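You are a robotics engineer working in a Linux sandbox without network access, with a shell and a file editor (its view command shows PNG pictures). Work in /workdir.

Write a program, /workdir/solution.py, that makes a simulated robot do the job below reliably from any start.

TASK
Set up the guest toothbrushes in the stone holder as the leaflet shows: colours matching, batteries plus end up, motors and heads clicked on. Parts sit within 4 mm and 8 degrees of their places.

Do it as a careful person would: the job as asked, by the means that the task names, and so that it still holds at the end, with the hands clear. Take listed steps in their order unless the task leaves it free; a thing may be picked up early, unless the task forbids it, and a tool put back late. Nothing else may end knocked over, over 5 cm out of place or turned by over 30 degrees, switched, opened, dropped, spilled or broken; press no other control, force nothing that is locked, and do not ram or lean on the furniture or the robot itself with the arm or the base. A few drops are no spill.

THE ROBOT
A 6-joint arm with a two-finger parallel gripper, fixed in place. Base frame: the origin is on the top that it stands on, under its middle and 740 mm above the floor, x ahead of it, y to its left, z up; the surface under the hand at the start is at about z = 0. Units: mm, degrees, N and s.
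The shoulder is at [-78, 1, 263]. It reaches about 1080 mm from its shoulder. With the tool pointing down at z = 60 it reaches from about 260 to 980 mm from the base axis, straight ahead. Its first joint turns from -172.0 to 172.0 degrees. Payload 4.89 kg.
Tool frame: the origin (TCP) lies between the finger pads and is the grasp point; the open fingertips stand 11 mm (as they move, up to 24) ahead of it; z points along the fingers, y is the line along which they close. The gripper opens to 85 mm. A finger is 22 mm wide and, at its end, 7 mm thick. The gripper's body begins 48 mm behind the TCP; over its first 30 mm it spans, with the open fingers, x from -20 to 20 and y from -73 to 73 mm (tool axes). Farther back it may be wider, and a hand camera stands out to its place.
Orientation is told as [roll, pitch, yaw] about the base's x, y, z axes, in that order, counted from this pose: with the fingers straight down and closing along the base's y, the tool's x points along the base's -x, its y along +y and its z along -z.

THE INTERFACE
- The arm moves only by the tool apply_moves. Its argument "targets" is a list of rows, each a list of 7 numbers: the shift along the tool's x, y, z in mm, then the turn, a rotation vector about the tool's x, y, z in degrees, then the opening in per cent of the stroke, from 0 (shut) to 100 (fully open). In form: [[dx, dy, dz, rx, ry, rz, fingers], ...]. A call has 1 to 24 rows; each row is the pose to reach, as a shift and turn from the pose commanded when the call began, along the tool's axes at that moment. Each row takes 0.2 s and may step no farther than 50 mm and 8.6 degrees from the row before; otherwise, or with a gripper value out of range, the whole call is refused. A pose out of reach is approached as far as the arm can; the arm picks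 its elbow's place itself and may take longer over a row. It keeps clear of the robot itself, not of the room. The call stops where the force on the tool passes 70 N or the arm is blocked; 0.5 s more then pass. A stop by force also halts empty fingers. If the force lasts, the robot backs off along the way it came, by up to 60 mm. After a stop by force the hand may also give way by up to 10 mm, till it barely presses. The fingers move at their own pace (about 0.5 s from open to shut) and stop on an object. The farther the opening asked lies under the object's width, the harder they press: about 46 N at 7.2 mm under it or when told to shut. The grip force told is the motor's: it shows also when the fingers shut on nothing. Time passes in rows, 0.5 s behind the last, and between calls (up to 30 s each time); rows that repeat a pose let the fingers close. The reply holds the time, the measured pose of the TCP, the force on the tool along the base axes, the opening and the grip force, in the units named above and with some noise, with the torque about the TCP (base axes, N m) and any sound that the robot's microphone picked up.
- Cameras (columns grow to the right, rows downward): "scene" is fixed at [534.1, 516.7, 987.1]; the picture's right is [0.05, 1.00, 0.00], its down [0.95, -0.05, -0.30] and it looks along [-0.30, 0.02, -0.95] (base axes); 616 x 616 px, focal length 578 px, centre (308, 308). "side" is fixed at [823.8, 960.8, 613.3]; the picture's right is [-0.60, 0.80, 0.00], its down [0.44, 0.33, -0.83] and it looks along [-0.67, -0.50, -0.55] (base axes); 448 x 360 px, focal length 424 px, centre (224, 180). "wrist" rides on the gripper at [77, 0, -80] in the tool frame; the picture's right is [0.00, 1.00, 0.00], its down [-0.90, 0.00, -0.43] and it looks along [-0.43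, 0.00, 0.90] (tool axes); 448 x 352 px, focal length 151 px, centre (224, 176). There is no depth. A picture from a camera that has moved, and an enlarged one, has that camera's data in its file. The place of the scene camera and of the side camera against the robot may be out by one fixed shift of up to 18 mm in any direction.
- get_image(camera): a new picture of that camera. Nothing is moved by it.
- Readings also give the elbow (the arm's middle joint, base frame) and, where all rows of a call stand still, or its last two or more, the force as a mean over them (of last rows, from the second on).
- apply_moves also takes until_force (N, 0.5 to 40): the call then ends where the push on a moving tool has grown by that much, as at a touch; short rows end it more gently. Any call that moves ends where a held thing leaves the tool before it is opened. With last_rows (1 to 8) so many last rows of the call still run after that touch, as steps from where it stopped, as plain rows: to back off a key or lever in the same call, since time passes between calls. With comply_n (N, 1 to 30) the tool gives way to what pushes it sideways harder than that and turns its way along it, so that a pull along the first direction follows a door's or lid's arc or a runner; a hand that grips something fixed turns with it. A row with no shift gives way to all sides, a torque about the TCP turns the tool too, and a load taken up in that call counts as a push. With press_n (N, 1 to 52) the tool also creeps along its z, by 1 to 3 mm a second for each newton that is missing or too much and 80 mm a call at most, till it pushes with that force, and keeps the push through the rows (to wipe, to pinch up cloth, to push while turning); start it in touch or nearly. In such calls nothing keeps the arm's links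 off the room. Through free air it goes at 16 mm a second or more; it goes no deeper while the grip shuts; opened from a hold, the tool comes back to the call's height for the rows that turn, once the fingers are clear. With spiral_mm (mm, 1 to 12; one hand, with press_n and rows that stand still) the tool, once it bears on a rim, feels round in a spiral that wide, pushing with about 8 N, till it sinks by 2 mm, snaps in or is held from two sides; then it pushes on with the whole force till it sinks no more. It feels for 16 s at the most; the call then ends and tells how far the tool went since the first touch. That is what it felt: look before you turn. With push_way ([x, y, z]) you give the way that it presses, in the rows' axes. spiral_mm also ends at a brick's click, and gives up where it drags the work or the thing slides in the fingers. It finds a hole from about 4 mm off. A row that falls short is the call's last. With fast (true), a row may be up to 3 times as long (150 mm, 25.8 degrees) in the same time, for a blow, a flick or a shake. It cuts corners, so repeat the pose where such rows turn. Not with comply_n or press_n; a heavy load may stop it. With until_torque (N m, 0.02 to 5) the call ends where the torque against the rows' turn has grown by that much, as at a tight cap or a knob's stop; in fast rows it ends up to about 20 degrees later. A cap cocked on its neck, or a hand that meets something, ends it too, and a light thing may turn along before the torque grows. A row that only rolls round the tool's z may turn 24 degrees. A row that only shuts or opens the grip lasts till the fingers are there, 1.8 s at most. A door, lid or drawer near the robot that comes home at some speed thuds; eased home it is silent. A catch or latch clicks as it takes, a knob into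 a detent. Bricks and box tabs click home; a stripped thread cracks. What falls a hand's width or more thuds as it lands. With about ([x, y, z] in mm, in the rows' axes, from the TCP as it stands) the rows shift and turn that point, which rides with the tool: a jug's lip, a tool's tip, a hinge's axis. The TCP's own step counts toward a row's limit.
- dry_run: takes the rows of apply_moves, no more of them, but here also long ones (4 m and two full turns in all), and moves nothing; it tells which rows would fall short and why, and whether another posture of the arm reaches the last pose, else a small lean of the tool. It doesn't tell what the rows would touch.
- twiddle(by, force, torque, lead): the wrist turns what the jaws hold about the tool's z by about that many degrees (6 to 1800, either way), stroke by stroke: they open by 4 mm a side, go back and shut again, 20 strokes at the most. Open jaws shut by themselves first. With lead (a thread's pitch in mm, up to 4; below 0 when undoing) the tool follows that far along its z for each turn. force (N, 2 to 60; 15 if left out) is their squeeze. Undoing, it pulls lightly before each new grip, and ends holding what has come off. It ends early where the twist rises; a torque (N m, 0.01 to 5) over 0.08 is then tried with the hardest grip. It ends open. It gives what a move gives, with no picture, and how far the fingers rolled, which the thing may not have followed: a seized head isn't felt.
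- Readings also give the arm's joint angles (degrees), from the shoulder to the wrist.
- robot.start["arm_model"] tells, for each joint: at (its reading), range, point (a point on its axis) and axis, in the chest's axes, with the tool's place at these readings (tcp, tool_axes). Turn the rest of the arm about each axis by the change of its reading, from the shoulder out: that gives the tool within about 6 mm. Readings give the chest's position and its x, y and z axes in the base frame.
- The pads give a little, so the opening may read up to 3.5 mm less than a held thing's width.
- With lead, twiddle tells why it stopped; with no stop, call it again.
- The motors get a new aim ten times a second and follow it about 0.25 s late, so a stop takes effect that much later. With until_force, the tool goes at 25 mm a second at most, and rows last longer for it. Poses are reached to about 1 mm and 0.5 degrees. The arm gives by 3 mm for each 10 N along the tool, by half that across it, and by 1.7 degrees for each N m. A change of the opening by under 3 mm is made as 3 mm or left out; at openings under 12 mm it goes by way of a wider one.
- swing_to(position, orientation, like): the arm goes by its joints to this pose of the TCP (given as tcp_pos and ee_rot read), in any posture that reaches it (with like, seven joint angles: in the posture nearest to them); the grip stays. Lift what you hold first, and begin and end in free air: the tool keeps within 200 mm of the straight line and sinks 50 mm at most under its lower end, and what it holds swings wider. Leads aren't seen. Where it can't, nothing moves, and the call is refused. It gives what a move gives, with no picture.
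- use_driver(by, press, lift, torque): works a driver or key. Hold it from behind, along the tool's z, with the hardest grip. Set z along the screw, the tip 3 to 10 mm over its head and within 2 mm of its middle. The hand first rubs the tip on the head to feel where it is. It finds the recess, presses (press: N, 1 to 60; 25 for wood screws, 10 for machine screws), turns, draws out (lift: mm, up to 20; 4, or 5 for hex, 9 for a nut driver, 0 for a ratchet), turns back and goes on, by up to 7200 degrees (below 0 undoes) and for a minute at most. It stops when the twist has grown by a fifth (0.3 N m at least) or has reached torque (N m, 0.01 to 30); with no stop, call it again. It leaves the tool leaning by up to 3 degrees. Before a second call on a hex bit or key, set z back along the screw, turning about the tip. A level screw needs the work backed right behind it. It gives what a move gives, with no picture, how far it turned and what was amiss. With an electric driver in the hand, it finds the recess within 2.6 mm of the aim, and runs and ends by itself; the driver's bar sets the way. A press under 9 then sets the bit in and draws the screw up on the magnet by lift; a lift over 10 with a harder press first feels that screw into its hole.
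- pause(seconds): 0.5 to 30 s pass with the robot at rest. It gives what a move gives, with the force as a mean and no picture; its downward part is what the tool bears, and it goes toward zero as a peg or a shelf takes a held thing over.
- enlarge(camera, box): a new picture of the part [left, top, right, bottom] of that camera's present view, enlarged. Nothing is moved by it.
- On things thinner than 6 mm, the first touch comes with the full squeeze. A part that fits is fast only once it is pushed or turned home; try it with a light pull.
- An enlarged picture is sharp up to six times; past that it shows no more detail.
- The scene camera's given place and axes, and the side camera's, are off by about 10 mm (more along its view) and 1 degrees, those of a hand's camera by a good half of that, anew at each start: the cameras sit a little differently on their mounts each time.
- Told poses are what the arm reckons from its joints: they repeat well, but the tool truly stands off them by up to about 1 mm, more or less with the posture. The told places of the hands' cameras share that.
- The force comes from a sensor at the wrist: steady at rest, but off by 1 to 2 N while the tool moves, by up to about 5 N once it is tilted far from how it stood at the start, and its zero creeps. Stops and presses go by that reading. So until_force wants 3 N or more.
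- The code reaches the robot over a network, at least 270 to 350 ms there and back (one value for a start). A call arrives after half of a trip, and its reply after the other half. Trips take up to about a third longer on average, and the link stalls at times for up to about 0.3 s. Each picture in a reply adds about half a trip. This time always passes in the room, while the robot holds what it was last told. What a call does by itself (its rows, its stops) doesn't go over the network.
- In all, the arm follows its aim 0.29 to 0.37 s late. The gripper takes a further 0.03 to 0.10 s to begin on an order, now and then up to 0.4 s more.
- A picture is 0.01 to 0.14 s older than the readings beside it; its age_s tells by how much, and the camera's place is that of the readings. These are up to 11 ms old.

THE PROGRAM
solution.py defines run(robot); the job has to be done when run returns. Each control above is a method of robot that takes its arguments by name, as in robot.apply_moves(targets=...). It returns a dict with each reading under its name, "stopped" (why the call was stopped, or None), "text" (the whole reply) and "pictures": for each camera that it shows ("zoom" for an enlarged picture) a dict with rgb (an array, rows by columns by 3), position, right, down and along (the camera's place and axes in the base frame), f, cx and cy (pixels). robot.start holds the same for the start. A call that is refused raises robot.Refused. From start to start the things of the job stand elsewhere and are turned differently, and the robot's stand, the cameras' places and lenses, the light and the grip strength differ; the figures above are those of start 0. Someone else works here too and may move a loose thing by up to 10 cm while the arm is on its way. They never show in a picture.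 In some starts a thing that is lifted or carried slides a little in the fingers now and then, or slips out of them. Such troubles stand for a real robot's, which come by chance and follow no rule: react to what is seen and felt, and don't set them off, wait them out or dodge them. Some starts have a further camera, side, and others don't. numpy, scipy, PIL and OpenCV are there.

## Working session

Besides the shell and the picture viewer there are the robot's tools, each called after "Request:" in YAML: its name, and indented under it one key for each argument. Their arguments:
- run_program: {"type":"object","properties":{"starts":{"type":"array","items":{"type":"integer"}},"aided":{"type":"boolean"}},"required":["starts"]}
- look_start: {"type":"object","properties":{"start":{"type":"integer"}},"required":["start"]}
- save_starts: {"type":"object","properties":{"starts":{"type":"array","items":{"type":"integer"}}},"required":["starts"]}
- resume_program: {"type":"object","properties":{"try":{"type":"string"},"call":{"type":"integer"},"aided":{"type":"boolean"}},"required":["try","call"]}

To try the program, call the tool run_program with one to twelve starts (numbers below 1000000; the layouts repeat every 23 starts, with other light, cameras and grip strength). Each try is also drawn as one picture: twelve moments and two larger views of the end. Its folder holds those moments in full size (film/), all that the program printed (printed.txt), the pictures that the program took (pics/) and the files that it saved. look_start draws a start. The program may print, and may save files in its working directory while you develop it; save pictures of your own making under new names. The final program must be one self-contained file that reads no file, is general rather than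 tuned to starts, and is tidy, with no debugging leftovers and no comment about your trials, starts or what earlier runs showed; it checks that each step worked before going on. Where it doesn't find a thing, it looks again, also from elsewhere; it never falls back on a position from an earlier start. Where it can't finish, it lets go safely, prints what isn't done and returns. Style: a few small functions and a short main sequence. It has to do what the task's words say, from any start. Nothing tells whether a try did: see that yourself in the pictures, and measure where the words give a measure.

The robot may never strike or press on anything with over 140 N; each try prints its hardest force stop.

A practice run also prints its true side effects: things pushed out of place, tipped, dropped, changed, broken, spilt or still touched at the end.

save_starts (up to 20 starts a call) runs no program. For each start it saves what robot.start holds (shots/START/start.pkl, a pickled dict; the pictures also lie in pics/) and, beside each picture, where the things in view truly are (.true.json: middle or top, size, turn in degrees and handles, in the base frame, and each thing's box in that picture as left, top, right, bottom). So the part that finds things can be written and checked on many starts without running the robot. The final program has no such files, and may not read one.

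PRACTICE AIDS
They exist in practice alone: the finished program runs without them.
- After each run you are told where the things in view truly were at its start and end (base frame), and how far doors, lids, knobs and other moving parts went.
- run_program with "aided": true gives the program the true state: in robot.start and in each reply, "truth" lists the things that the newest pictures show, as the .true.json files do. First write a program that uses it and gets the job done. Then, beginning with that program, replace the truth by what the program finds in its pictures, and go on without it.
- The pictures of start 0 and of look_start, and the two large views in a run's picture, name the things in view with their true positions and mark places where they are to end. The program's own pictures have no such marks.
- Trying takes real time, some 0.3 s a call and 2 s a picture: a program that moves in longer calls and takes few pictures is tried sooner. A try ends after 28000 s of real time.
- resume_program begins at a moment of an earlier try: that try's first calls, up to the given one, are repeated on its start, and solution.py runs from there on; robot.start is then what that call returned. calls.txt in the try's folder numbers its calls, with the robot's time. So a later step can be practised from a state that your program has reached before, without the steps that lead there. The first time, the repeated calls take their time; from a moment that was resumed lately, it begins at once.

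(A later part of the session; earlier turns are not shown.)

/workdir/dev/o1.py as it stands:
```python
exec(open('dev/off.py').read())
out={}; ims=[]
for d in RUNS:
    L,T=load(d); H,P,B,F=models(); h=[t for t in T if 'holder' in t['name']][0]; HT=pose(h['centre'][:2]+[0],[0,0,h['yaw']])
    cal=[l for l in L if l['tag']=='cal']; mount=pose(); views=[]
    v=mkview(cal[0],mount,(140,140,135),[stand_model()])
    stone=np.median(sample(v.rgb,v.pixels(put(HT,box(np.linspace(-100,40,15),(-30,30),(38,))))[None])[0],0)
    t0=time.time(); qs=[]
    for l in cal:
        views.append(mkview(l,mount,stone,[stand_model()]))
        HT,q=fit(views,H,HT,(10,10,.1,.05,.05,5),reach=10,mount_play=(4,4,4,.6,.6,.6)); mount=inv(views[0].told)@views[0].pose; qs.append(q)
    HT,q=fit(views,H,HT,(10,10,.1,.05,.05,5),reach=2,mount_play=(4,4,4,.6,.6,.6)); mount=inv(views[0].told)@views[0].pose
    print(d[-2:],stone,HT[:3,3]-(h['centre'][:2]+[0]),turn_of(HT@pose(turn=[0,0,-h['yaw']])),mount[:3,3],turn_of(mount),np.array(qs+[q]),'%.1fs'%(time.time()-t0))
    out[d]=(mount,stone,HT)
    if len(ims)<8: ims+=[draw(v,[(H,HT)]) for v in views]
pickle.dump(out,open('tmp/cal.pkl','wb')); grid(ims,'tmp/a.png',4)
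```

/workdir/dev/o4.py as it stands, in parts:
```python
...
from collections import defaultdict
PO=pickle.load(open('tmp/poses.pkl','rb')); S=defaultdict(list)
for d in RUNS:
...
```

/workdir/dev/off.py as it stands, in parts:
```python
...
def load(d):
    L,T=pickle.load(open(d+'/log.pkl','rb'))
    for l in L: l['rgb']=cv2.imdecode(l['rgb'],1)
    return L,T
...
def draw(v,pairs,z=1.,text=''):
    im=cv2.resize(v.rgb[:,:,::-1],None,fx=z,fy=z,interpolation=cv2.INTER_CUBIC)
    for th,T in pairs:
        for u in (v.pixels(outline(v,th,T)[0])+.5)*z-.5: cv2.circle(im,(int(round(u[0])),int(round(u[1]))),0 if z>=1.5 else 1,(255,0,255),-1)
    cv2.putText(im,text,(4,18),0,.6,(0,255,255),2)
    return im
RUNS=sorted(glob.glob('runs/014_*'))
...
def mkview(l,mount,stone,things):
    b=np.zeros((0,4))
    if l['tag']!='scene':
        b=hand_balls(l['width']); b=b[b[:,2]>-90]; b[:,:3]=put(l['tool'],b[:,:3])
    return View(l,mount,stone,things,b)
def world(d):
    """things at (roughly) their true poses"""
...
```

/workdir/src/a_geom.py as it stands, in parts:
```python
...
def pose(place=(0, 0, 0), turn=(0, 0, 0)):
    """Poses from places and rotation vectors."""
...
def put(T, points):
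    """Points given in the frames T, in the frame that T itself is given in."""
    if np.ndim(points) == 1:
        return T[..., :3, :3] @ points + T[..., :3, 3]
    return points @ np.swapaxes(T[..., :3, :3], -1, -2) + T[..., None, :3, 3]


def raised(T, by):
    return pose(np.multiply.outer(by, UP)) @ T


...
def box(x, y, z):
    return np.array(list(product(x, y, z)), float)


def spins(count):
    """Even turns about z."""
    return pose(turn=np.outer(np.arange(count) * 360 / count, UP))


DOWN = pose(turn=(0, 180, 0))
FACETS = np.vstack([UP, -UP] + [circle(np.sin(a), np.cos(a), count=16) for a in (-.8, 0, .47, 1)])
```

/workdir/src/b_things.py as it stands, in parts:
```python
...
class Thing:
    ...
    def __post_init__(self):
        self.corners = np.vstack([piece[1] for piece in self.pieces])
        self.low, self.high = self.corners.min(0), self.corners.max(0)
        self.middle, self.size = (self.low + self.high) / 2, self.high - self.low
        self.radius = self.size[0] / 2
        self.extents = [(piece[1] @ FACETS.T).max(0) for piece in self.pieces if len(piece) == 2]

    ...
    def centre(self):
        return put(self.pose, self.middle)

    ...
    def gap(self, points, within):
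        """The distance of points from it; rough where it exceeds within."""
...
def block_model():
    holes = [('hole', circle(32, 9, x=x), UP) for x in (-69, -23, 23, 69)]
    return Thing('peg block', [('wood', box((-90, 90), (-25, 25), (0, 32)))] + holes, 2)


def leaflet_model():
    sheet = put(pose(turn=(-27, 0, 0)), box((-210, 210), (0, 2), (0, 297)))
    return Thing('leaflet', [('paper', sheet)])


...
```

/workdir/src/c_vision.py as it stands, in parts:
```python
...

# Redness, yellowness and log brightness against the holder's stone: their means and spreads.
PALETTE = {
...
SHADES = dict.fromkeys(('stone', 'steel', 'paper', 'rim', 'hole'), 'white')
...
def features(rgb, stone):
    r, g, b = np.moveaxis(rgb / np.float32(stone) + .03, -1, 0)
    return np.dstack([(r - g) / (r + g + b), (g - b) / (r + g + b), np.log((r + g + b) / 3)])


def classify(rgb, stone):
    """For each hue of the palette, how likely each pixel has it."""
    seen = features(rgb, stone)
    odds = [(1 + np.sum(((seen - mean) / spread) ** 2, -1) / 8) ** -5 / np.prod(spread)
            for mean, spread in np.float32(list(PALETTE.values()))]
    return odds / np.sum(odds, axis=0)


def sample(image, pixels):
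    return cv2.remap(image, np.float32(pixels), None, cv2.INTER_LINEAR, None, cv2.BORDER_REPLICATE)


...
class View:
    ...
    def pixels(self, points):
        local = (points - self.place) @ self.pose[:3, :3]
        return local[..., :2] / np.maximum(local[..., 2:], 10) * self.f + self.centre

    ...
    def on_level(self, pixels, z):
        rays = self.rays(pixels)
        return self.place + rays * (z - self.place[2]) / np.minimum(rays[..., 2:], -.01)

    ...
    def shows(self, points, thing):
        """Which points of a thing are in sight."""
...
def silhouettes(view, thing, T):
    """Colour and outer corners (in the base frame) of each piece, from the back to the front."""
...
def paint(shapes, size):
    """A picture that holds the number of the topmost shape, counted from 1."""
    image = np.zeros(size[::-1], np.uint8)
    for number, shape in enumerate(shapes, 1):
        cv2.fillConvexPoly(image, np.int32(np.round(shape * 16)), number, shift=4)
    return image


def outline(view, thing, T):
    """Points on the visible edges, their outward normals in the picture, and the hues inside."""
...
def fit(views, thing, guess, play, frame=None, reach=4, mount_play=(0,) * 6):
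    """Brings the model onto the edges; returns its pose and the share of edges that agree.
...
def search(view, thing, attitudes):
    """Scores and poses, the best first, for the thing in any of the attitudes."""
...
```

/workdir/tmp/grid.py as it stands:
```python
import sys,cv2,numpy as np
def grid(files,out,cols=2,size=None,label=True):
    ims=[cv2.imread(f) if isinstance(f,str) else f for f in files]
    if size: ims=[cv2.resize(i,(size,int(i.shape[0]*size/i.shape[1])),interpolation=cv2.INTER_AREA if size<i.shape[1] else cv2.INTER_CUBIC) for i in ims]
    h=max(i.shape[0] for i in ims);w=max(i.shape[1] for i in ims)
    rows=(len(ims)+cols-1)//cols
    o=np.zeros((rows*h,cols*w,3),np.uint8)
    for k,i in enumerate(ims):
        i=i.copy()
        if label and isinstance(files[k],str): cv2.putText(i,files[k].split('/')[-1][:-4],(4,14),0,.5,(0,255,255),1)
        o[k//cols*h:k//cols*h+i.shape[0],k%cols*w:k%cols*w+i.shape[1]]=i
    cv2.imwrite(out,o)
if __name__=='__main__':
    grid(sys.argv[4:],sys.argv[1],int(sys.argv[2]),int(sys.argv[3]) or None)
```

View /workdir/tmp/a.png

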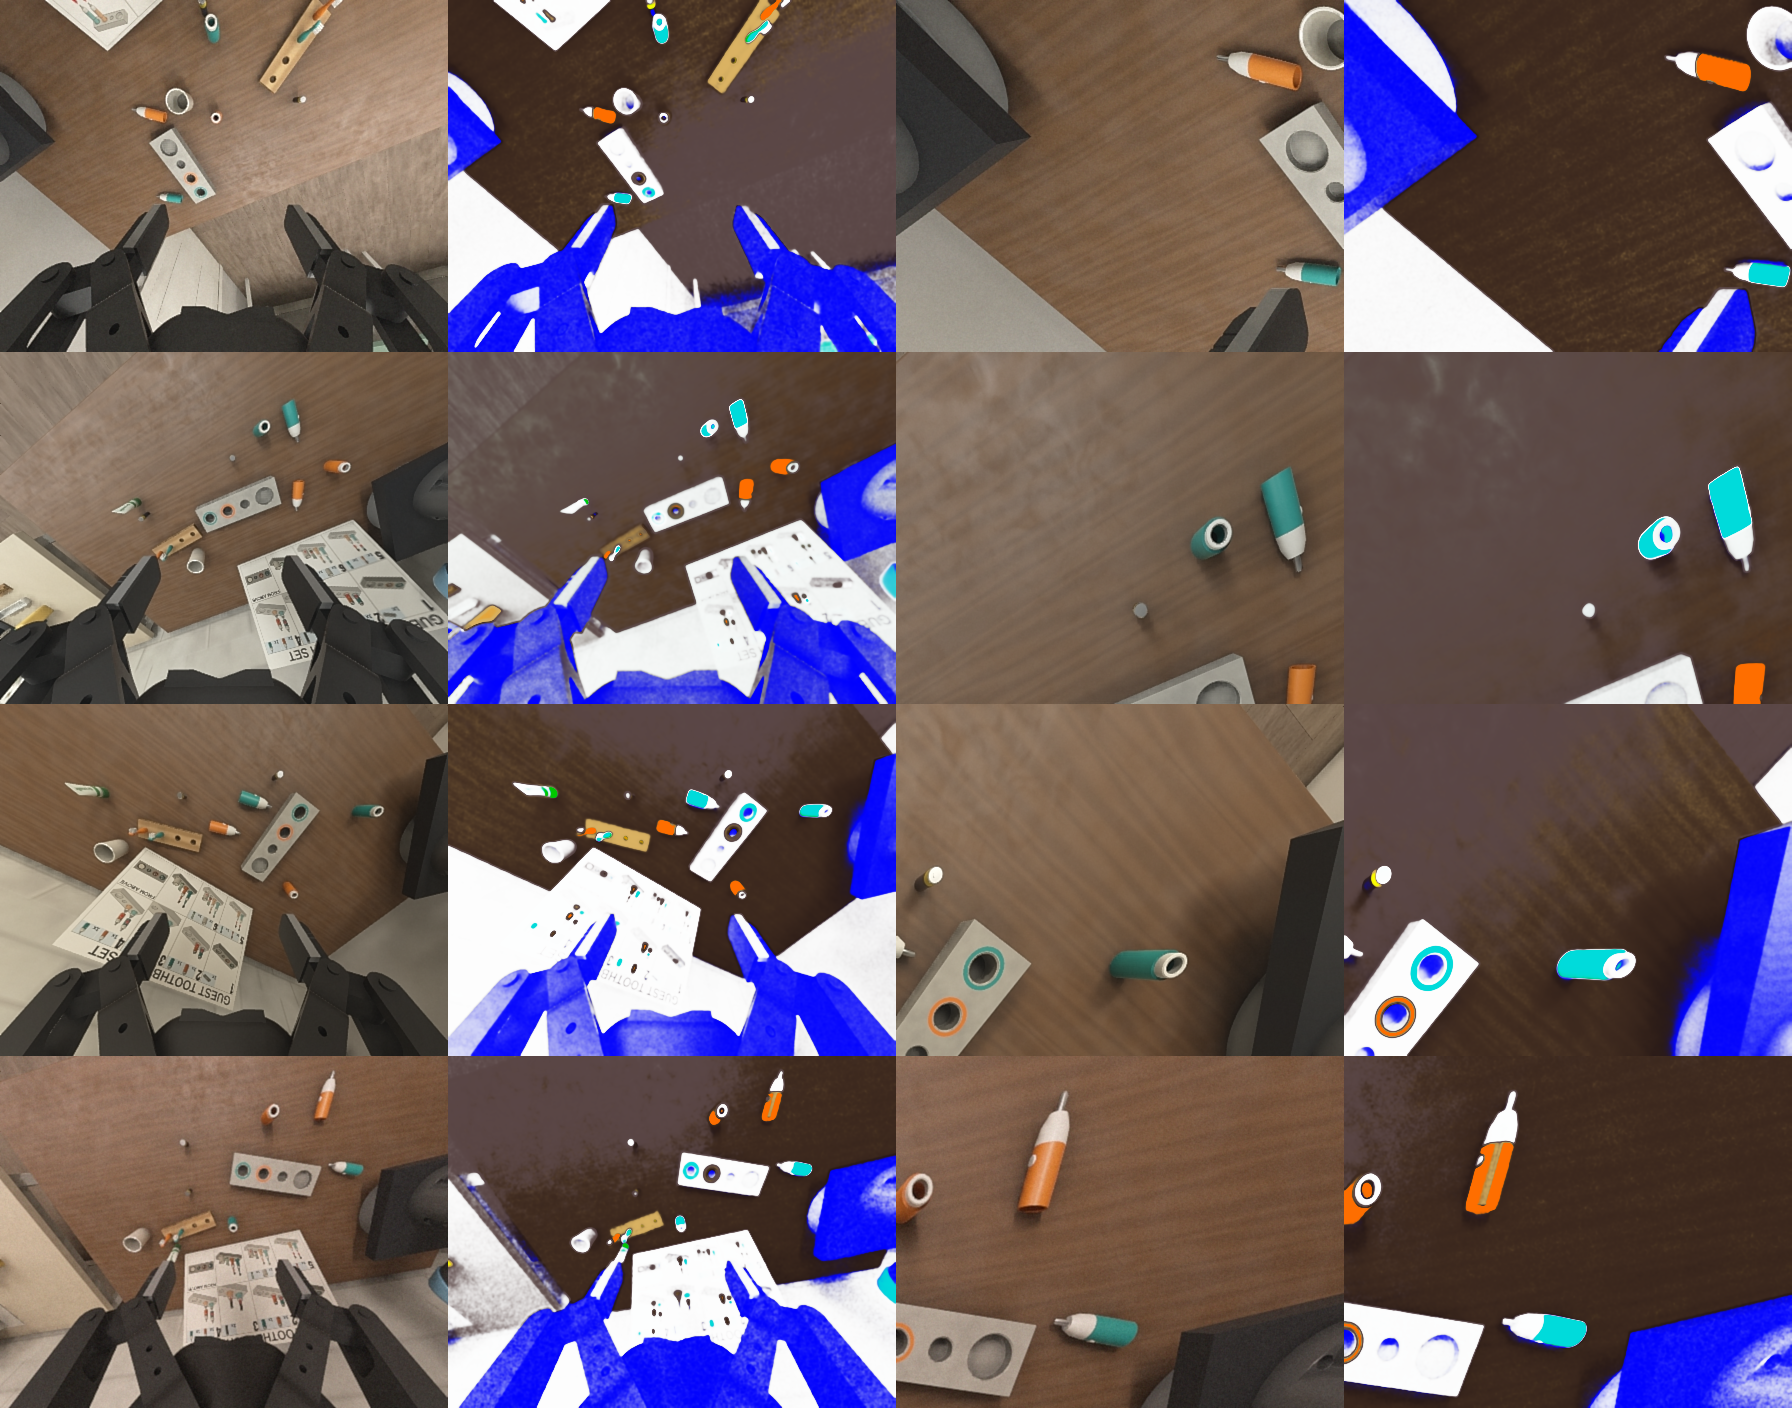

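```bash
cd /workdir && python3 - <<'E'
s=open('src/c_vision.py').read()
a=s.index('# Redness'); b=s.index('SHADES')
s=s[:a]+"""# For each hue: redness, yellowness and log brightness against the holder's stone, in hundredths,
# then their spreads. Further rows are for the same hue in sheen or shadow.
PALETTE = {
    'table': [(8, 5.5, -60, 1.3, 1.3, 20), (4.8, 2.2, -33, 1.5, 1.5, 20), (7, 3.5, -95, 1.7, 2, 17)],
    'wood': [(6.8, 8, -15, 1.2, 1.3, 18)],
    'white': [(.2, .4, -10, 1.2, 1.6, 35)],
    'teal': [(-19, 0, -50, 5, 2.2, 32), (-8, 0, -15, 2.5, 1.5, 25)],
    'orange': [(20, 14.5, -35, 3.8, 3.3, 30), (13, 8, 0, 2, 2.2, 18)],
    'yellow': [(6, 24, -53, 1.8, 6, 28)],
    'green': [(-11, 12.5, -85, 4.5, 2.8, 30)],
    'navy': [(3.2, -1.3, -125, 2.2, 2.6, 22)],
}
"""+s[b:]
a=s.index('    odds = ['); b=s.index('    return odds')
s=s[:a]+"""    odds = [sum((1 + np.sum(((seen - row[:3]) / row[3:]) ** 2, -1) / 8) ** -5 / row[3:].prod()
                for row in np.float32(rows) / 100) for rows in PALETTE.values()]
"""+s[b:]
open('src/c_vision.py','w').write(s)
E
cat > dev/o6.py <<'E'
exec(open('dev/off.py').read())
PO=pickle.load(open('tmp/poses.pkl','rb')); D=[]
for d in RUNS:
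    L,things,views,mount,stone=world(d)
    if things[2].pose is not None: D.append((things,[mkview(l,mount,stone,things) for l in L if l['tag']=='wide']))
for tilt in (22,25,28,31):
  for w,h in ((210,297),(210,280)):
    r=[]
    for things,vs in D:
        F=things[2]; F.pieces=[('paper',put(pose(turn=(-tilt,0,0)),box((-w,w),(0,1),(0,h))))]; F.__post_init__()
        T,q=fit(vs,F,F.pose,(20,20,0,0,0,5),reach=20); r.append([q,*(inv(F.pose)@T)[:2,3]])
    print(tilt,w,h,np.median(r,0))
ims=[]
for things,vs in D[:4]:
    F=things[2]; F.pieces=[('paper',put(pose(turn=(-28,0,0)),box((-210,210),(0,1),(0,297))))]; F.__post_init__()
    T,q=fit(vs,F,F.pose,(20,20,0,0,0,5),reach=20); ims+=[draw(v,[(F,T)]) for v in vs]
grid(ims,'tmp/a.png',4)
E
python3 dev/o6.py
```

```text
22 210 297 [0.44 0.27 1.68]
22 210 280 [0.46 0.28 1.63]
25 210 297 [0.48 0.46 1.67]
25 210 280 [0.51 0.52 1.62]
28 210 297 [ 0.57 -0.23  0.87]
28 210 280 [0.61 0.38 0.7 ]
31 210 297 [ 0.55 -0.6   0.59]
31 210 280 [ 0.63 -2.68  0.77]
```

View /workdir/tmp/a.png

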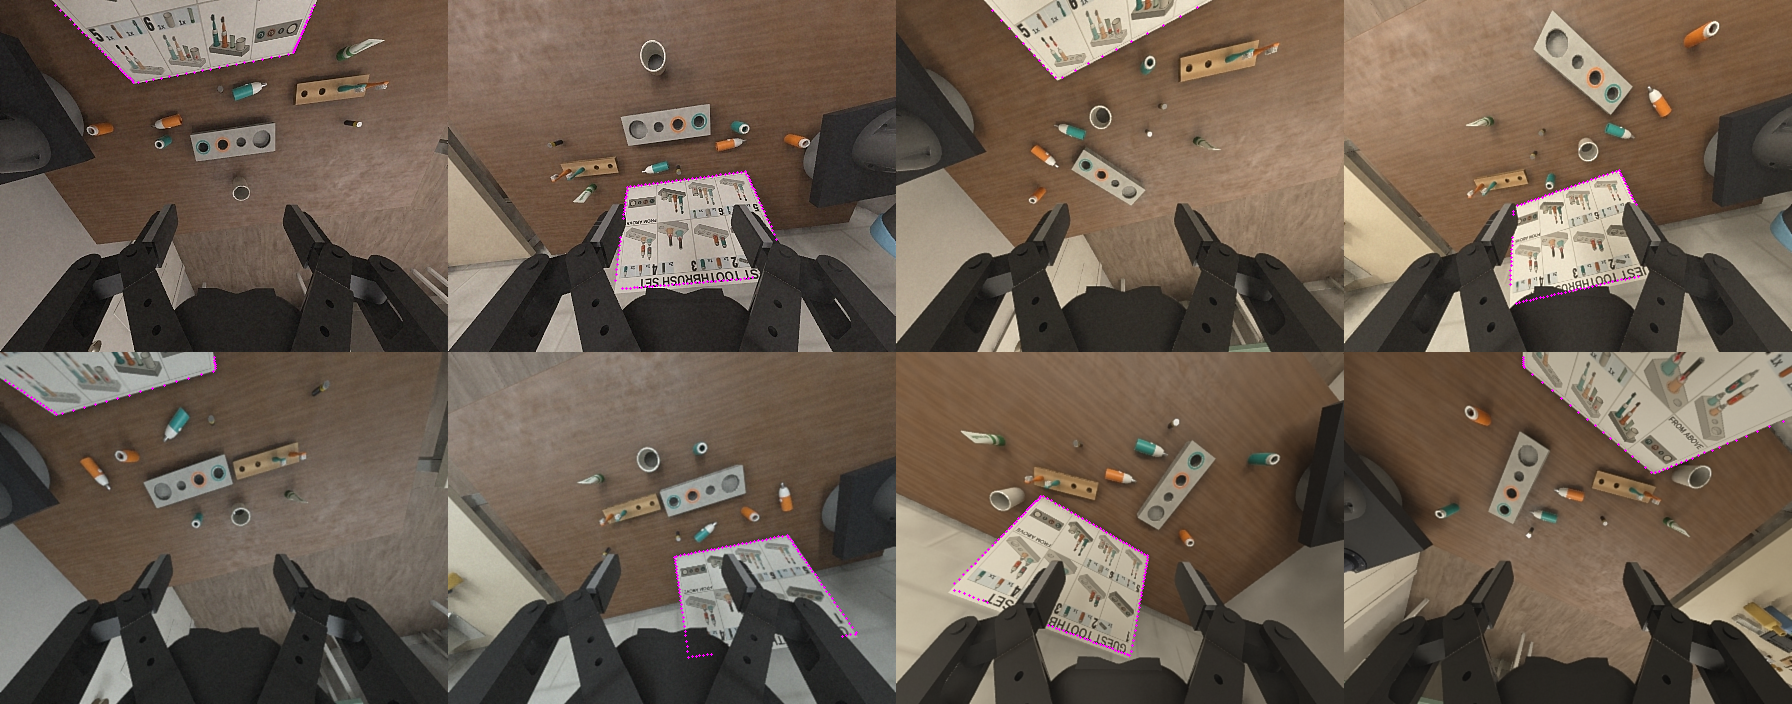

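```bash
cd /workdir && sed -i 's/pose(turn=(-27, 0, 0)), box((-210, 210), (0, 2), (0, 297))/pose(turn=(-30, 0, 0)), box((-210, 210), (0, 1), (0, 305))/' src/b_things.py && sed -i 's/(-.8, 0, .47, 1)/(-.8, 0, .52, 1)/' src/a_geom.py && sed -i 's/b=b\[b\[:,2\]>-90\]/b=b[b[:,0]<40]/' dev/off.py && cat > dev/o7.py <<'E'
exec(open('dev/off.py').read())
PO=pickle.load(open('tmp/poses.pkl','rb'))
def atts(p):
    if 'motor' in p.name: return spins(24)@pose((0,0,14),(0,90,0))
    a=spins(24)[:24//p.symmetry if p.symmetry else 1]
    return raised(a,20) if 'head' in p.name else a
def distinct(p,found,n):
    out=[]
    for s,T in found:
        if all(norm(put(T,p.middle)-put(U,p.middle))>p.size.max()/4 for _,U in out): out.append((s,T))
    return out[:n]
for d in RUNS:
    L,things,views,mount,stone=world(d)
    for t,p in zip(things,PO[d]): t.pose=p
    W=[mkview(l,mount,stone,things) for l in L if l['tag']=='wide']; Ti=[mkview(l,mount,stone,things) for l in L if l['tag']=='tile']; line=d[-2:]; t0=time.time()
    for p in things[:-1]:
        if p.name=='leaflet':
            r=[]
            for v in W:
                for s,T in distinct(p,search(v,p,atts(p)),5):
                    T,q=fit(W,p,T,(50,50,0,0,0,10),reach=50); n=sum(len(outline(w,p,T)[0]) for w in W); r.append((round(q,2),n,round(s,2),int(norm((T-p.pose)[:3,3])) if p.pose is not None else -1))
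            lf=' '.join('%.2f/%d/%.2f/%d'%x for x in sorted(r)[::-1][:4]); continue
        if p.pose is None: continue
        good=[0];bad=[0]
        for v in (W if p.size.max()>150 else Ti):
            for s,T in distinct(p,search(v,p,atts(p)),4):
                c=put(T,p.middle)
                if norm(c-p.centre)<12: good.append(s)
                elif v.shows(c[None],p)[0] and all(t.gap(c[None],50)[0]>p.size.min()/2 for t in things if t is not p and t.pose is not None and not(p.name=='peg block')): bad.append(s)
        line+=' %s %d/%d'%(p.name.split()[-1][:3] if p.name[0]!='b' else 'bat',100*max(good),100*max(bad))
    print(line,'%.0fs'%(time.time()-t0)); print('     leaflet',lf)
E
python3 dev/o7.py
```

```text
46 hol 48/32 blo 31/23 han 71/0 han 79/0 bat 57/20 bat 72/20 mot 82/51 mot 84/46 hea 66/54 hea 75/49 too 68/24 cup 64/37 30s
     leaflet 0.64/44/0.47/743 0.56/170/0.57/2 0.31/85/0.39/771 0.24/240/0.52/123
47 hol 63/38 blo 45/35 han 77/27 han 67/18 bat 56/0 bat 53/0 mot 71/47 mot 82/44 hea 73/50 hea 60/53 too 69/0 cup 79/54 22s
     leaflet 0.20/73/0.49/-1 0.17/61/0.56/-1 0.15/70/0.42/-1 0.15/67/0.52/-1
48 hol 55/36 han 73/24 han 76/31 bat 44/20 bat 0/20 mot 73/48 mot 78/47 hea 67/54 hea 74/50 too 61/28 cup 69/31 25s
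     leaflet 0.58/107/0.60/2 0.15/85/0.40/878 0.13/92/0.44/612 0.09/66/0.47/565
50 hol 60/37 blo 39/33 han 68/0 han 77/33 bat 63/0 bat 58/0 mot 80/48 mot 73/45 hea 63/51 hea 78/50 too 60/28 cup 68/26 23s
     leaflet 0.28/204/0.44/62 0.20/115/0.21/198 0.15/90/0.47/216 0.15/83/0.47/245
55 hol 63/44 blo 40/19 han 74/24 han 66/19 bat 64/14 bat 46/14 mot 83/50 mot 69/53 hea 68/55 hea 77/50 too 67/29 cup 77/42 25s
     leaflet 0.27/182/0.50/-1 0.24/70/0.41/-1 0.22/42/0.43/-1 0.19/98/0.45/-1
58 hol 56/31 blo 40/23 han 80/26 han 77/0 bat 55/24 bat 54/24 mot 74/51 mot 83/51 hea 69/47 hea 78/52 too 70/28 cup 74/32 27s
     leaflet 0.33/80/0.35/388 0.28/71/0.45/446 0.26/287/0.38/137 0.19/105/0.43/283
59 hol 54/36 blo 45/31 han 57/0 han 77/0 bat 0/18 bat 62/18 mot 75/40 mot 81/45 hea 63/63 hea 74/43 too 68/0 cup 58/42 24s
     leaflet 0.36/55/0.49/435 0.23/216/0.46/82 0.16/75/0.52/359 0.14/56/0.44/158
60 hol 55/40 blo 42/25 han 80/0 han 80/0 bat 65/17 bat 50/17 mot 82/38 mot 73/45 hea 66/57 hea 74/52 too 67/21 cup 61/33 26s
     leaflet 0.57/28/0.47/1004 0.25/49/0.52/452 0.24/43/0.55/763 0.17/75/0.39/627
63 hol 49/39 blo 35/23 han 81/15 han 68/0 bat 0/0 bat 56/0 mot 76/50 mot 75/51 hea 68/58 hea 73/48 too 63/28 cup 80/32 22s
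     leaflet 0.37/62/0.41/1084 0.32/82/0.43/727 0.26/49/0.32/892 0.14/93/0.46/293
64 hol 63/33 blo 33/21 han 74/25 han 0/27 bat 69/17 bat 67/17 mot 81/44 mot 74/46 hea 66/47 hea 75/46 too 61/29 cup 63/46 25s
     leaflet 0.59/166/0.41/-1 0.27/29/0.38/-1 0.19/78/0.45/-1 0.18/91/0.45/-1
67 hol 48/33 blo 0/0 han 70/20 han 63/33 bat 50/0 bat 0/0 mot 73/51 mot 66/47 hea 67/47 hea 34/44 too 60/0 cup 58/40 29s
     leaflet 0.30/73/0.50/-1 0.14/81/0.49/-1 0.10/57/0.44/-1 0.07/73/0.41/-1
68 hol 51/48 blo 32/26 han 70/25 han 70/12 bat 0/17 bat 52/17 mot 71/42 mot 76/38 hea 69/55 hea 78/47 too 65/0 cup 67/37 20s
     leaflet 0.53/149/0.53/4 0.53/56/0.48/822 0.35/100/0.50/119 0.22/210/0.48/106
```

```bash
cd /workdir && python3 - <<'E'
s=open('src/c_vision.py').read()
s=s.replace("""    return np.dstack([(r - g) / (r + g + b), (g - b) / (r + g + b), np.log((r + g + b) / 3)])""","""    total = r + g + b
    return np.dstack([(r - b) / total, (2 * g - r - b) / total, np.log(total / 3)])""").replace("redness, yellowness and","warmth, greenness and")
open('src/c_vision.py','w').write(s)
E
cat > dev/o8.py <<'E'
exec(open('dev/off.py').read())
from collections import defaultdict
PO=pickle.load(open('tmp/poses.pkl','rb')); S=defaultdict(list); R=np.random.default_rng(0)
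for d in RUNS:
    L,things,views,mount,stone=world(d)
    for t,p in zip(things,PO[d]): t.pose=p
    for l in L[1:]:
        if l['tag'] in('scene','wide'): continue
        v=mkview(l,mount,stone,things); f=features(cv2.GaussianBlur(np.float32(v.rgb),(0,0),.9),stone); cover=np.zeros(f.shape[:2],int); tops=[]
        for p in things:
            if p.pose is None: continue
            cs,hs=zip(*silhouettes(v,p,p.pose)); top=paint([np.clip(v.pixels(h),-1500,1500) for h in hs],v.size); cover+=cv2.dilate(np.uint8(top>0),np.ones((7,7))); tops.append((p,cs,top))
        for p,cs,top in tops:
            if p.name in('stand','leaflet'): continue
            for k,c in enumerate(cs,1):
                if c=='hole' and p.name not in ('cup',): continue
                x=f[(cv2.erode(np.uint8(top==k),np.ones((5,5)))>0)&(cover==1)]
                if len(x)>8: S[SHADES.get(c,c)].append(x[R.integers(len(x),size=30)])
        px=R.integers(0,v.size,(100,2)); g=v.on_level(px,0); hull=cv2.convexHull(np.float32([t.centre[:2] for t in things[3:-1] if t.pose is not None]))
        ok=np.array([cv2.pointPolygonTest(hull,tuple(map(float,a[:2])),False)>0 for a in g])&(cover[px[:,1],px[:,0]]==0); S['table'].append(f[px[ok,1],px[ok,0]])
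S={k:np.vstack(x)*100 for k,x in S.items()}; pickle.dump(S,open('tmp/col.pkl','wb'))
for k,n in dict(table=3,wood=1,white=2,teal=2,orange=2,yellow=1,green=1,navy=1).items():
    x=S[k]; o=np.argsort(x[:,2]); m=np.array([np.median(x[c],0) for c in np.array_split(o,n)]); s=np.tile(x.std(0),(n,1)); pi=np.ones(n)/n
    for _ in range(60):
        d2=(((x[:,None]-m)/s)**2).sum(2); r=(1+d2/8)**-5/s.prod(1)*pi; r/=r.sum(1,keepdims=True); w=r*10/(8+d2); pi=r.mean(0)
        m=w.T@x/w.sum(0)[:,None]; s=np.sqrt(np.einsum('ik,ikj->kj',w,(x[:,None]-m)**2)/r.sum(0)[:,None])
    print(k,len(x),pi,[tuple(np.r_[a,b].round(1).tolist()) for a,b in zip(m,s)])
E
python3 dev/o8.py
```

```text
table 12512 [0.61 0.31 0.08] [(12.8, -2.4, -64.9, 1.3, 0.5, 13.2), (8.2, -2.3, -41.1, 1.6, 0.3, 9.2), (10.6, -8.5, -23.1, 2.4, 0.3, 15.9)]
wood 5040 [1.] [(14.2, 0.5, -29.5, 1.6, 1.3, 24.1)]
white 45750 [0.35 0.65] [(2.3, -0.2, -33.9, 4.0, 4.4, 41.7), (-0.2, -0.2, 0.5, 1.1, 0.4, 20.6)]
teal 9660 [0.55 0.45] [(-16.8, 17.4, -58.5, 3.6, 3.4, 34.9), (-23.4, 22.7, -44.6, 1.3, 1.1, 14.4)]
orange 11040 [0.55 0.45] [(38.0, -6.9, -59.3, 2.5, 2.0, 22.3), (32.3, -3.8, -20.7, 5.6, 1.2, 11.4)]
yellow 3120 [1.] [(32.3, 19.6, -55.3, 3.0, 3.7, 17.0)]
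green 5370 [1.] [(1.1, 21.7, -85.6, 2.2, 6.8, 30.5)]
navy 5640 [1.] [(2.9, -4.2, -127.5, 3.9, 1.5, 18.5)]
```

```bash
cd /workdir && cat > tmp/t2.py <<'E'
exec(open('dev/off.py').read())
for d in (RUNS[10],RUNS[3],RUNS[1]):
    L,T=load(d); r=[]
    for l in L[1:]:
        if l['tag']=='scene': continue
        f=features(np.float32(l['rgb']),(150,150,150)); r.append(np.median(f[:200].reshape(-1,3),0)*100)
    print(d); print(np.array(r).T.round().astype(int))
L,T=load(RUNS[10]); grid([l['rgb'][:,:,::-1] for l in L[13:15]+L[16:22]],'tmp/a.png',4,330)
E
python3 tmp/t2.py
```

```text
runs/014_start67
[[ 11   6  15  15  11  12   9  11   8  10  11  13  16  16  12  10  14   4  15  16  15  12  15  11  16  11   8  16  14  16  12  11  16  10  11  17  15  10  10  16]
 [ -1   1  -1  -1  -1  -1  -1  -1  -1  -1  -1  -1  -1  -1  -1  -1  -1   1  -2  -2  -2  -1  -1  -1  -1  -1  -1  -1  -1  -1  -1   0  -1  -1  -1  -1  -1  -1  -1  -1]
 [-41 -52 -61 -56 -34 -33 -16 -30 -20 -24 -31 -33 -61 -77 -35 -41 -46 -46 -61 -61 -78 -48 -62 -55 -60 -42 -29 -68 -55 -51 -51 -48 -51 -27 -28 -61 -70 -30 -20 -57]]
runs/014_start50
[[  9   1  13  12   9  12   7   9   6   9   8  10  13  13   9   8  11  12  13  14   8  12  14   9  12   7   6  12  13  11  12   7  14  11  14   7  12   8   9  12]
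 [  0   1   0   0   0   0   0   0   0  -1  -1   0  -1   0   0   0   0   0  -1  -1  -1  -1  -1   0   0   0   0   0   0  -1   0   0   2   0   2   0   0  -1  -1  -1]
 [-52 -33 -71 -54 -47 -51 -26 -38 -16 -35 -38 -53 -55 -68 -57 -44 -67 -64 -76 -65 -48 -69 -67 -61 -61 -49 -36 -69 -64 -57 -59 -39 -42 -54 -52 -35 -58 -46 -43 -59]]
runs/014_start47
[[ 13  17  16  16  12  14  10  12   9  11  10  13  17  16  11   8  14  16  15  16  17  12  15  10  12  12  12  16  15  13  16  11  16  10  17  11  15  10  12  17]
 [ -1  -1  -1  -1  -1  -1  -1  -1  -1  -1  -1  -1  -1  -1  -1   0  -1  -1  -1  -1  -1  -1  -1  -1  -1  -1  -2  -2  -1  -1  -1  -1  -1  -1   0  -1  -1  -1  -1  -1]
 [-17 -54 -46 -36 -18 -18   5 -18  -3  -2 -11 -18 -33 -38 -24 -25 -36 -40 -37 -44 -54 -32 -37  -8 -30 -48 -18 -50 -42 -31 -43 -16 -43  -7 -36  -7 -45 -15 -13 -37]]
```

View /workdir/tmp/a.png

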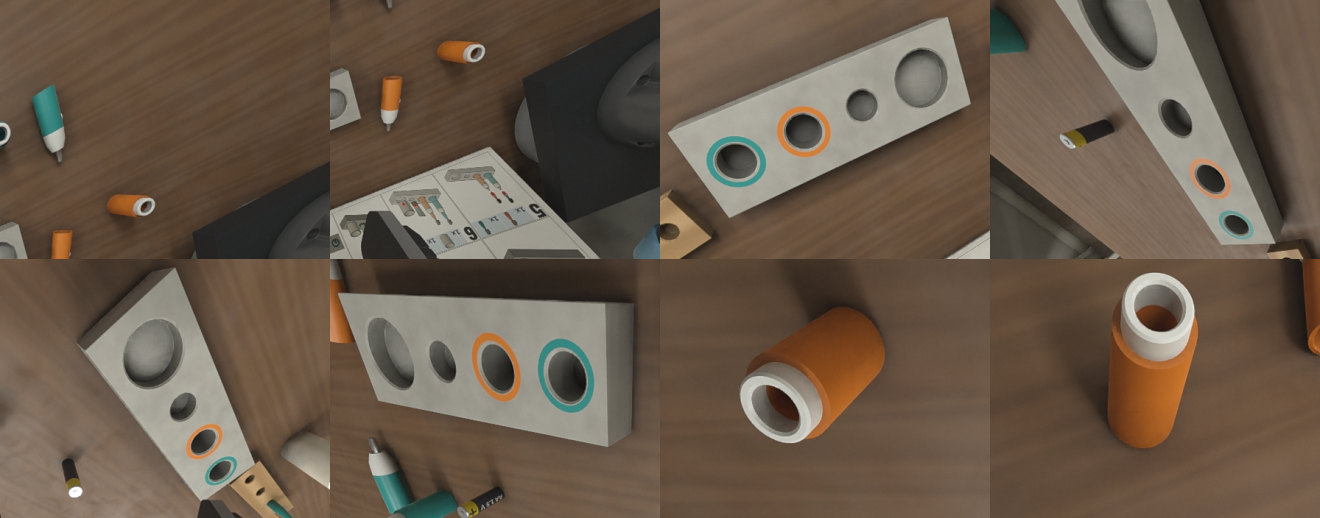

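```bash
cd /workdir && python3 - <<'E'
s=open('src/c_vision.py').read()
a=s.index('PALETTE = {'); b=s.index('SHADES')
s=s[:a]+"""PALETTE = {
    'table': [(12.5, -2.4, -65, 1.7, .8, 20), (7.5, -2.3, -38, 2, .7, 16)],
    'wood': [(14.2, .8, -28, 1.8, 1, 22)],
    'white': [(0, -.2, 0, 1.5, .9, 25), (2, 0, -35, 2.8, 1.5, 35)],
    'teal': [(-20, 20, -50, 4, 4, 30), (-9, 10, -20, 4, 4, 35)],
    'orange': [(36, -5.5, -45, 4.5, 2.5, 30), (23, -4, -5, 3.5, 1.5, 18)],
    'yellow': [(31, 18, -55, 4.5, 4.5, 25)],
    'green': [(1, 22, -85, 3, 6, 30)],
    'navy': [(2.5, -4, -127, 3.9, 1.5, 20)],
}
"""+s[b:]
open('src/c_vision.py','w').write(s)
s=open('dev/o1.py').read()
s=s.replace("""    stone=np.median(sample(v.rgb,v.pixels(put(HT,box(np.linspace(-100,40,15),(-30,30),(38,))))[None])[0],0)
""","""    med=np.median(L[1]['rgb'][:200].reshape(-1,3),0); stone=med/[.72,.57,.5]
""").replace("""    print(d[-2:],stone,""","""    stone=np.median(np.vstack([sample(v.rgb,v.pixels(put(HT,box(np.linspace(-100,40,15),(-30,30),(38,))))[None])[0] for v in views]),0)
    print(d[-2:],stone,med/stone,""")
open('dev/o1.py','w').write(s)
E
python3 dev/o1.py | cut -c1-130; python3 dev/o2.py | head -6 | cut -c1-80; python3 dev/o8.py
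```

```text
46 [159. 150. 140.] [0.65 0.55 0.47] [ 0.61 -0.22  0.01] [-0.03  0.02  0.4 ] [-5.09  1.31 -4.67] [ 0.17 -0.14 -0.2 ] [0.9  0.84 0.
47 [198. 193. 181.] [0.74 0.63 0.54] [0.15 0.06 0.05] [-0.01  0.   -0.13] [-0.87  2.03  7.19] [-0.2  -0.52 -0.12] [0.9  0.87 0.82 
48 [194.  183.  160.5] [0.66 0.55 0.48] [-0.59 -0.95  0.02] [-0.03  0.04  0.46] [-1.48  0.36 -5.09] [-0.63 -0.24  0.07] [0.92 0.88
50 [147. 151. 147.] [0.68 0.56 0.48] [-0.45 -0.04  0.02] [ 0.02  0.03 -0.55] [ -0.53   3.42 -10.09] [0.68 0.7  0.14] [0.92 0.84 0.
55 [153.5 149.  134. ] [0.74 0.62 0.54] [-0.18  0.44 -0.  ] [ 0.03  0.02 -0.29] [3.15 0.82 6.75] [0.09 0.69 0.26] [0.94 0.88 0.86 
58 [160.5 152.  134. ] [0.72 0.59 0.49] [0.16 0.22 0.01] [ 0.    0.01 -0.37] [ 0.79 -1.82  1.02] [-0.06 -0.48 -0.39] [0.85 0.85 0.
59 [178. 165. 147.] [0.73 0.6  0.52] [ 0.73 -0.8   0.  ] [ 0.01 -0.01  0.24] [ 6.31 -1.19 -7.82] [-0.03 -0.05  0.31] [0.91 0.9  0.
60 [166.5 159.  146. ] [0.8  0.67 0.58] [0.62 0.04 0.04] [ 0.    0.02 -0.21] [ 2.54 -6.93  9.93] [ 0.06 -0.57 -0.01] [0.91 0.91 0.
63 [171.5 165.  150.5] [0.66 0.53 0.45] [ 0.71 -0.12 -0.  ] [ 0.01 -0.01  0.04] [-1.73 -1.57 -3.28] [-0.03 -0.19  0.26] [0.92 0.9 
64 [186. 176. 166.] [0.77 0.64 0.56] [-0.26 -0.    0.05] [ 0.03 -0.   -0.04] [4.21 0.95 5.05] [-0.21  0.46  0.12] [0.91 0.84 0.79 
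67 [166. 164. 153.] [0.68 0.57 0.51] [ 0.1   0.79 -0.01] [ 0.01  0.02 -0.12] [ 1.59  4.18 12.22] [-0.34  0.46 -0.11] [0.88 0.86 0.
68 [192.5 176.  161. ] [0.68 0.56 0.48] [-0.71 -0.68  0.02] [-0.01  0.02  0.32] [ -2.36  -0.3  -10.84] [-0.22  0.47  0.5 ] [0.94 0
handle dviews,dtruth,q,qmin,dz,tilt med [ 0.67  0.55  0.77  0.81 -0.56  0.19] mi
battery dviews,dtruth,q,qmin,dz,tilt med [0.54 0.48 0.83 0.86 0.27 0.19] min [ 0
toothpa dviews,dtruth,q,qmin,dz,tilt med [0.59 0.64 0.7  0.72 0.16 0.14] min [ 0
cup dviews,dtruth,q,qmin,dz,tilt med [0.46 0.62 0.8  0.84 0.11 0.11] min [ 0.06 
motor dviews,dtruth,q,qmin,dz,tilt med [ 0.66  0.62  0.75  0.79 -0.37  0.96] min
head dviews,dtruth,q,qmin,dz,tilt med [ 0.46  0.71  0.84  0.86 -0.1   0.3 ] min 
table 12485 [0.27 0.42 0.31] [(12.9, -2.7, -78.4, 1.6, 0.6, 15.7), (12.5, -2.3, -58.7, 1.3, 0.4, 7.4), (8.1, -2.4, -40.3, 1.5, 0.3, 8.5)]
wood 5040 [1.] [(14.2, 0.6, -30.2, 1.6, 0.8, 22.8)]
white 45810 [0.23 0.77] [(3.9, 1.5, -59.4, 4.4, 4.1, 28.9), (-0.1, -0.2, -1.0, 1.2, 0.5, 21.2)]
teal 9630 [0.5 0.5] [(-16.1, 17.7, -64.2, 3.2, 3.2, 34.7), (-23.3, 22.6, -44.9, 1.3, 1.2, 14.4)]
orange 10980 [0.42 0.58] [(38.1, -7.0, -68.2, 2.2, 1.5, 14.1), (33.5, -4.0, -24.3, 5.4, 1.1, 11.9)]
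yellow 3120 [1.] [(32.2, 19.9, -58.9, 2.9, 3.2, 14.9)]
green 5370 [1.] [(1.2, 22.3, -89.6, 2.2, 6.3, 29.8)]
navy 5640 [1.] [(2.9, -3.9, -129.3, 3.9, 1.1, 17.2)]
```

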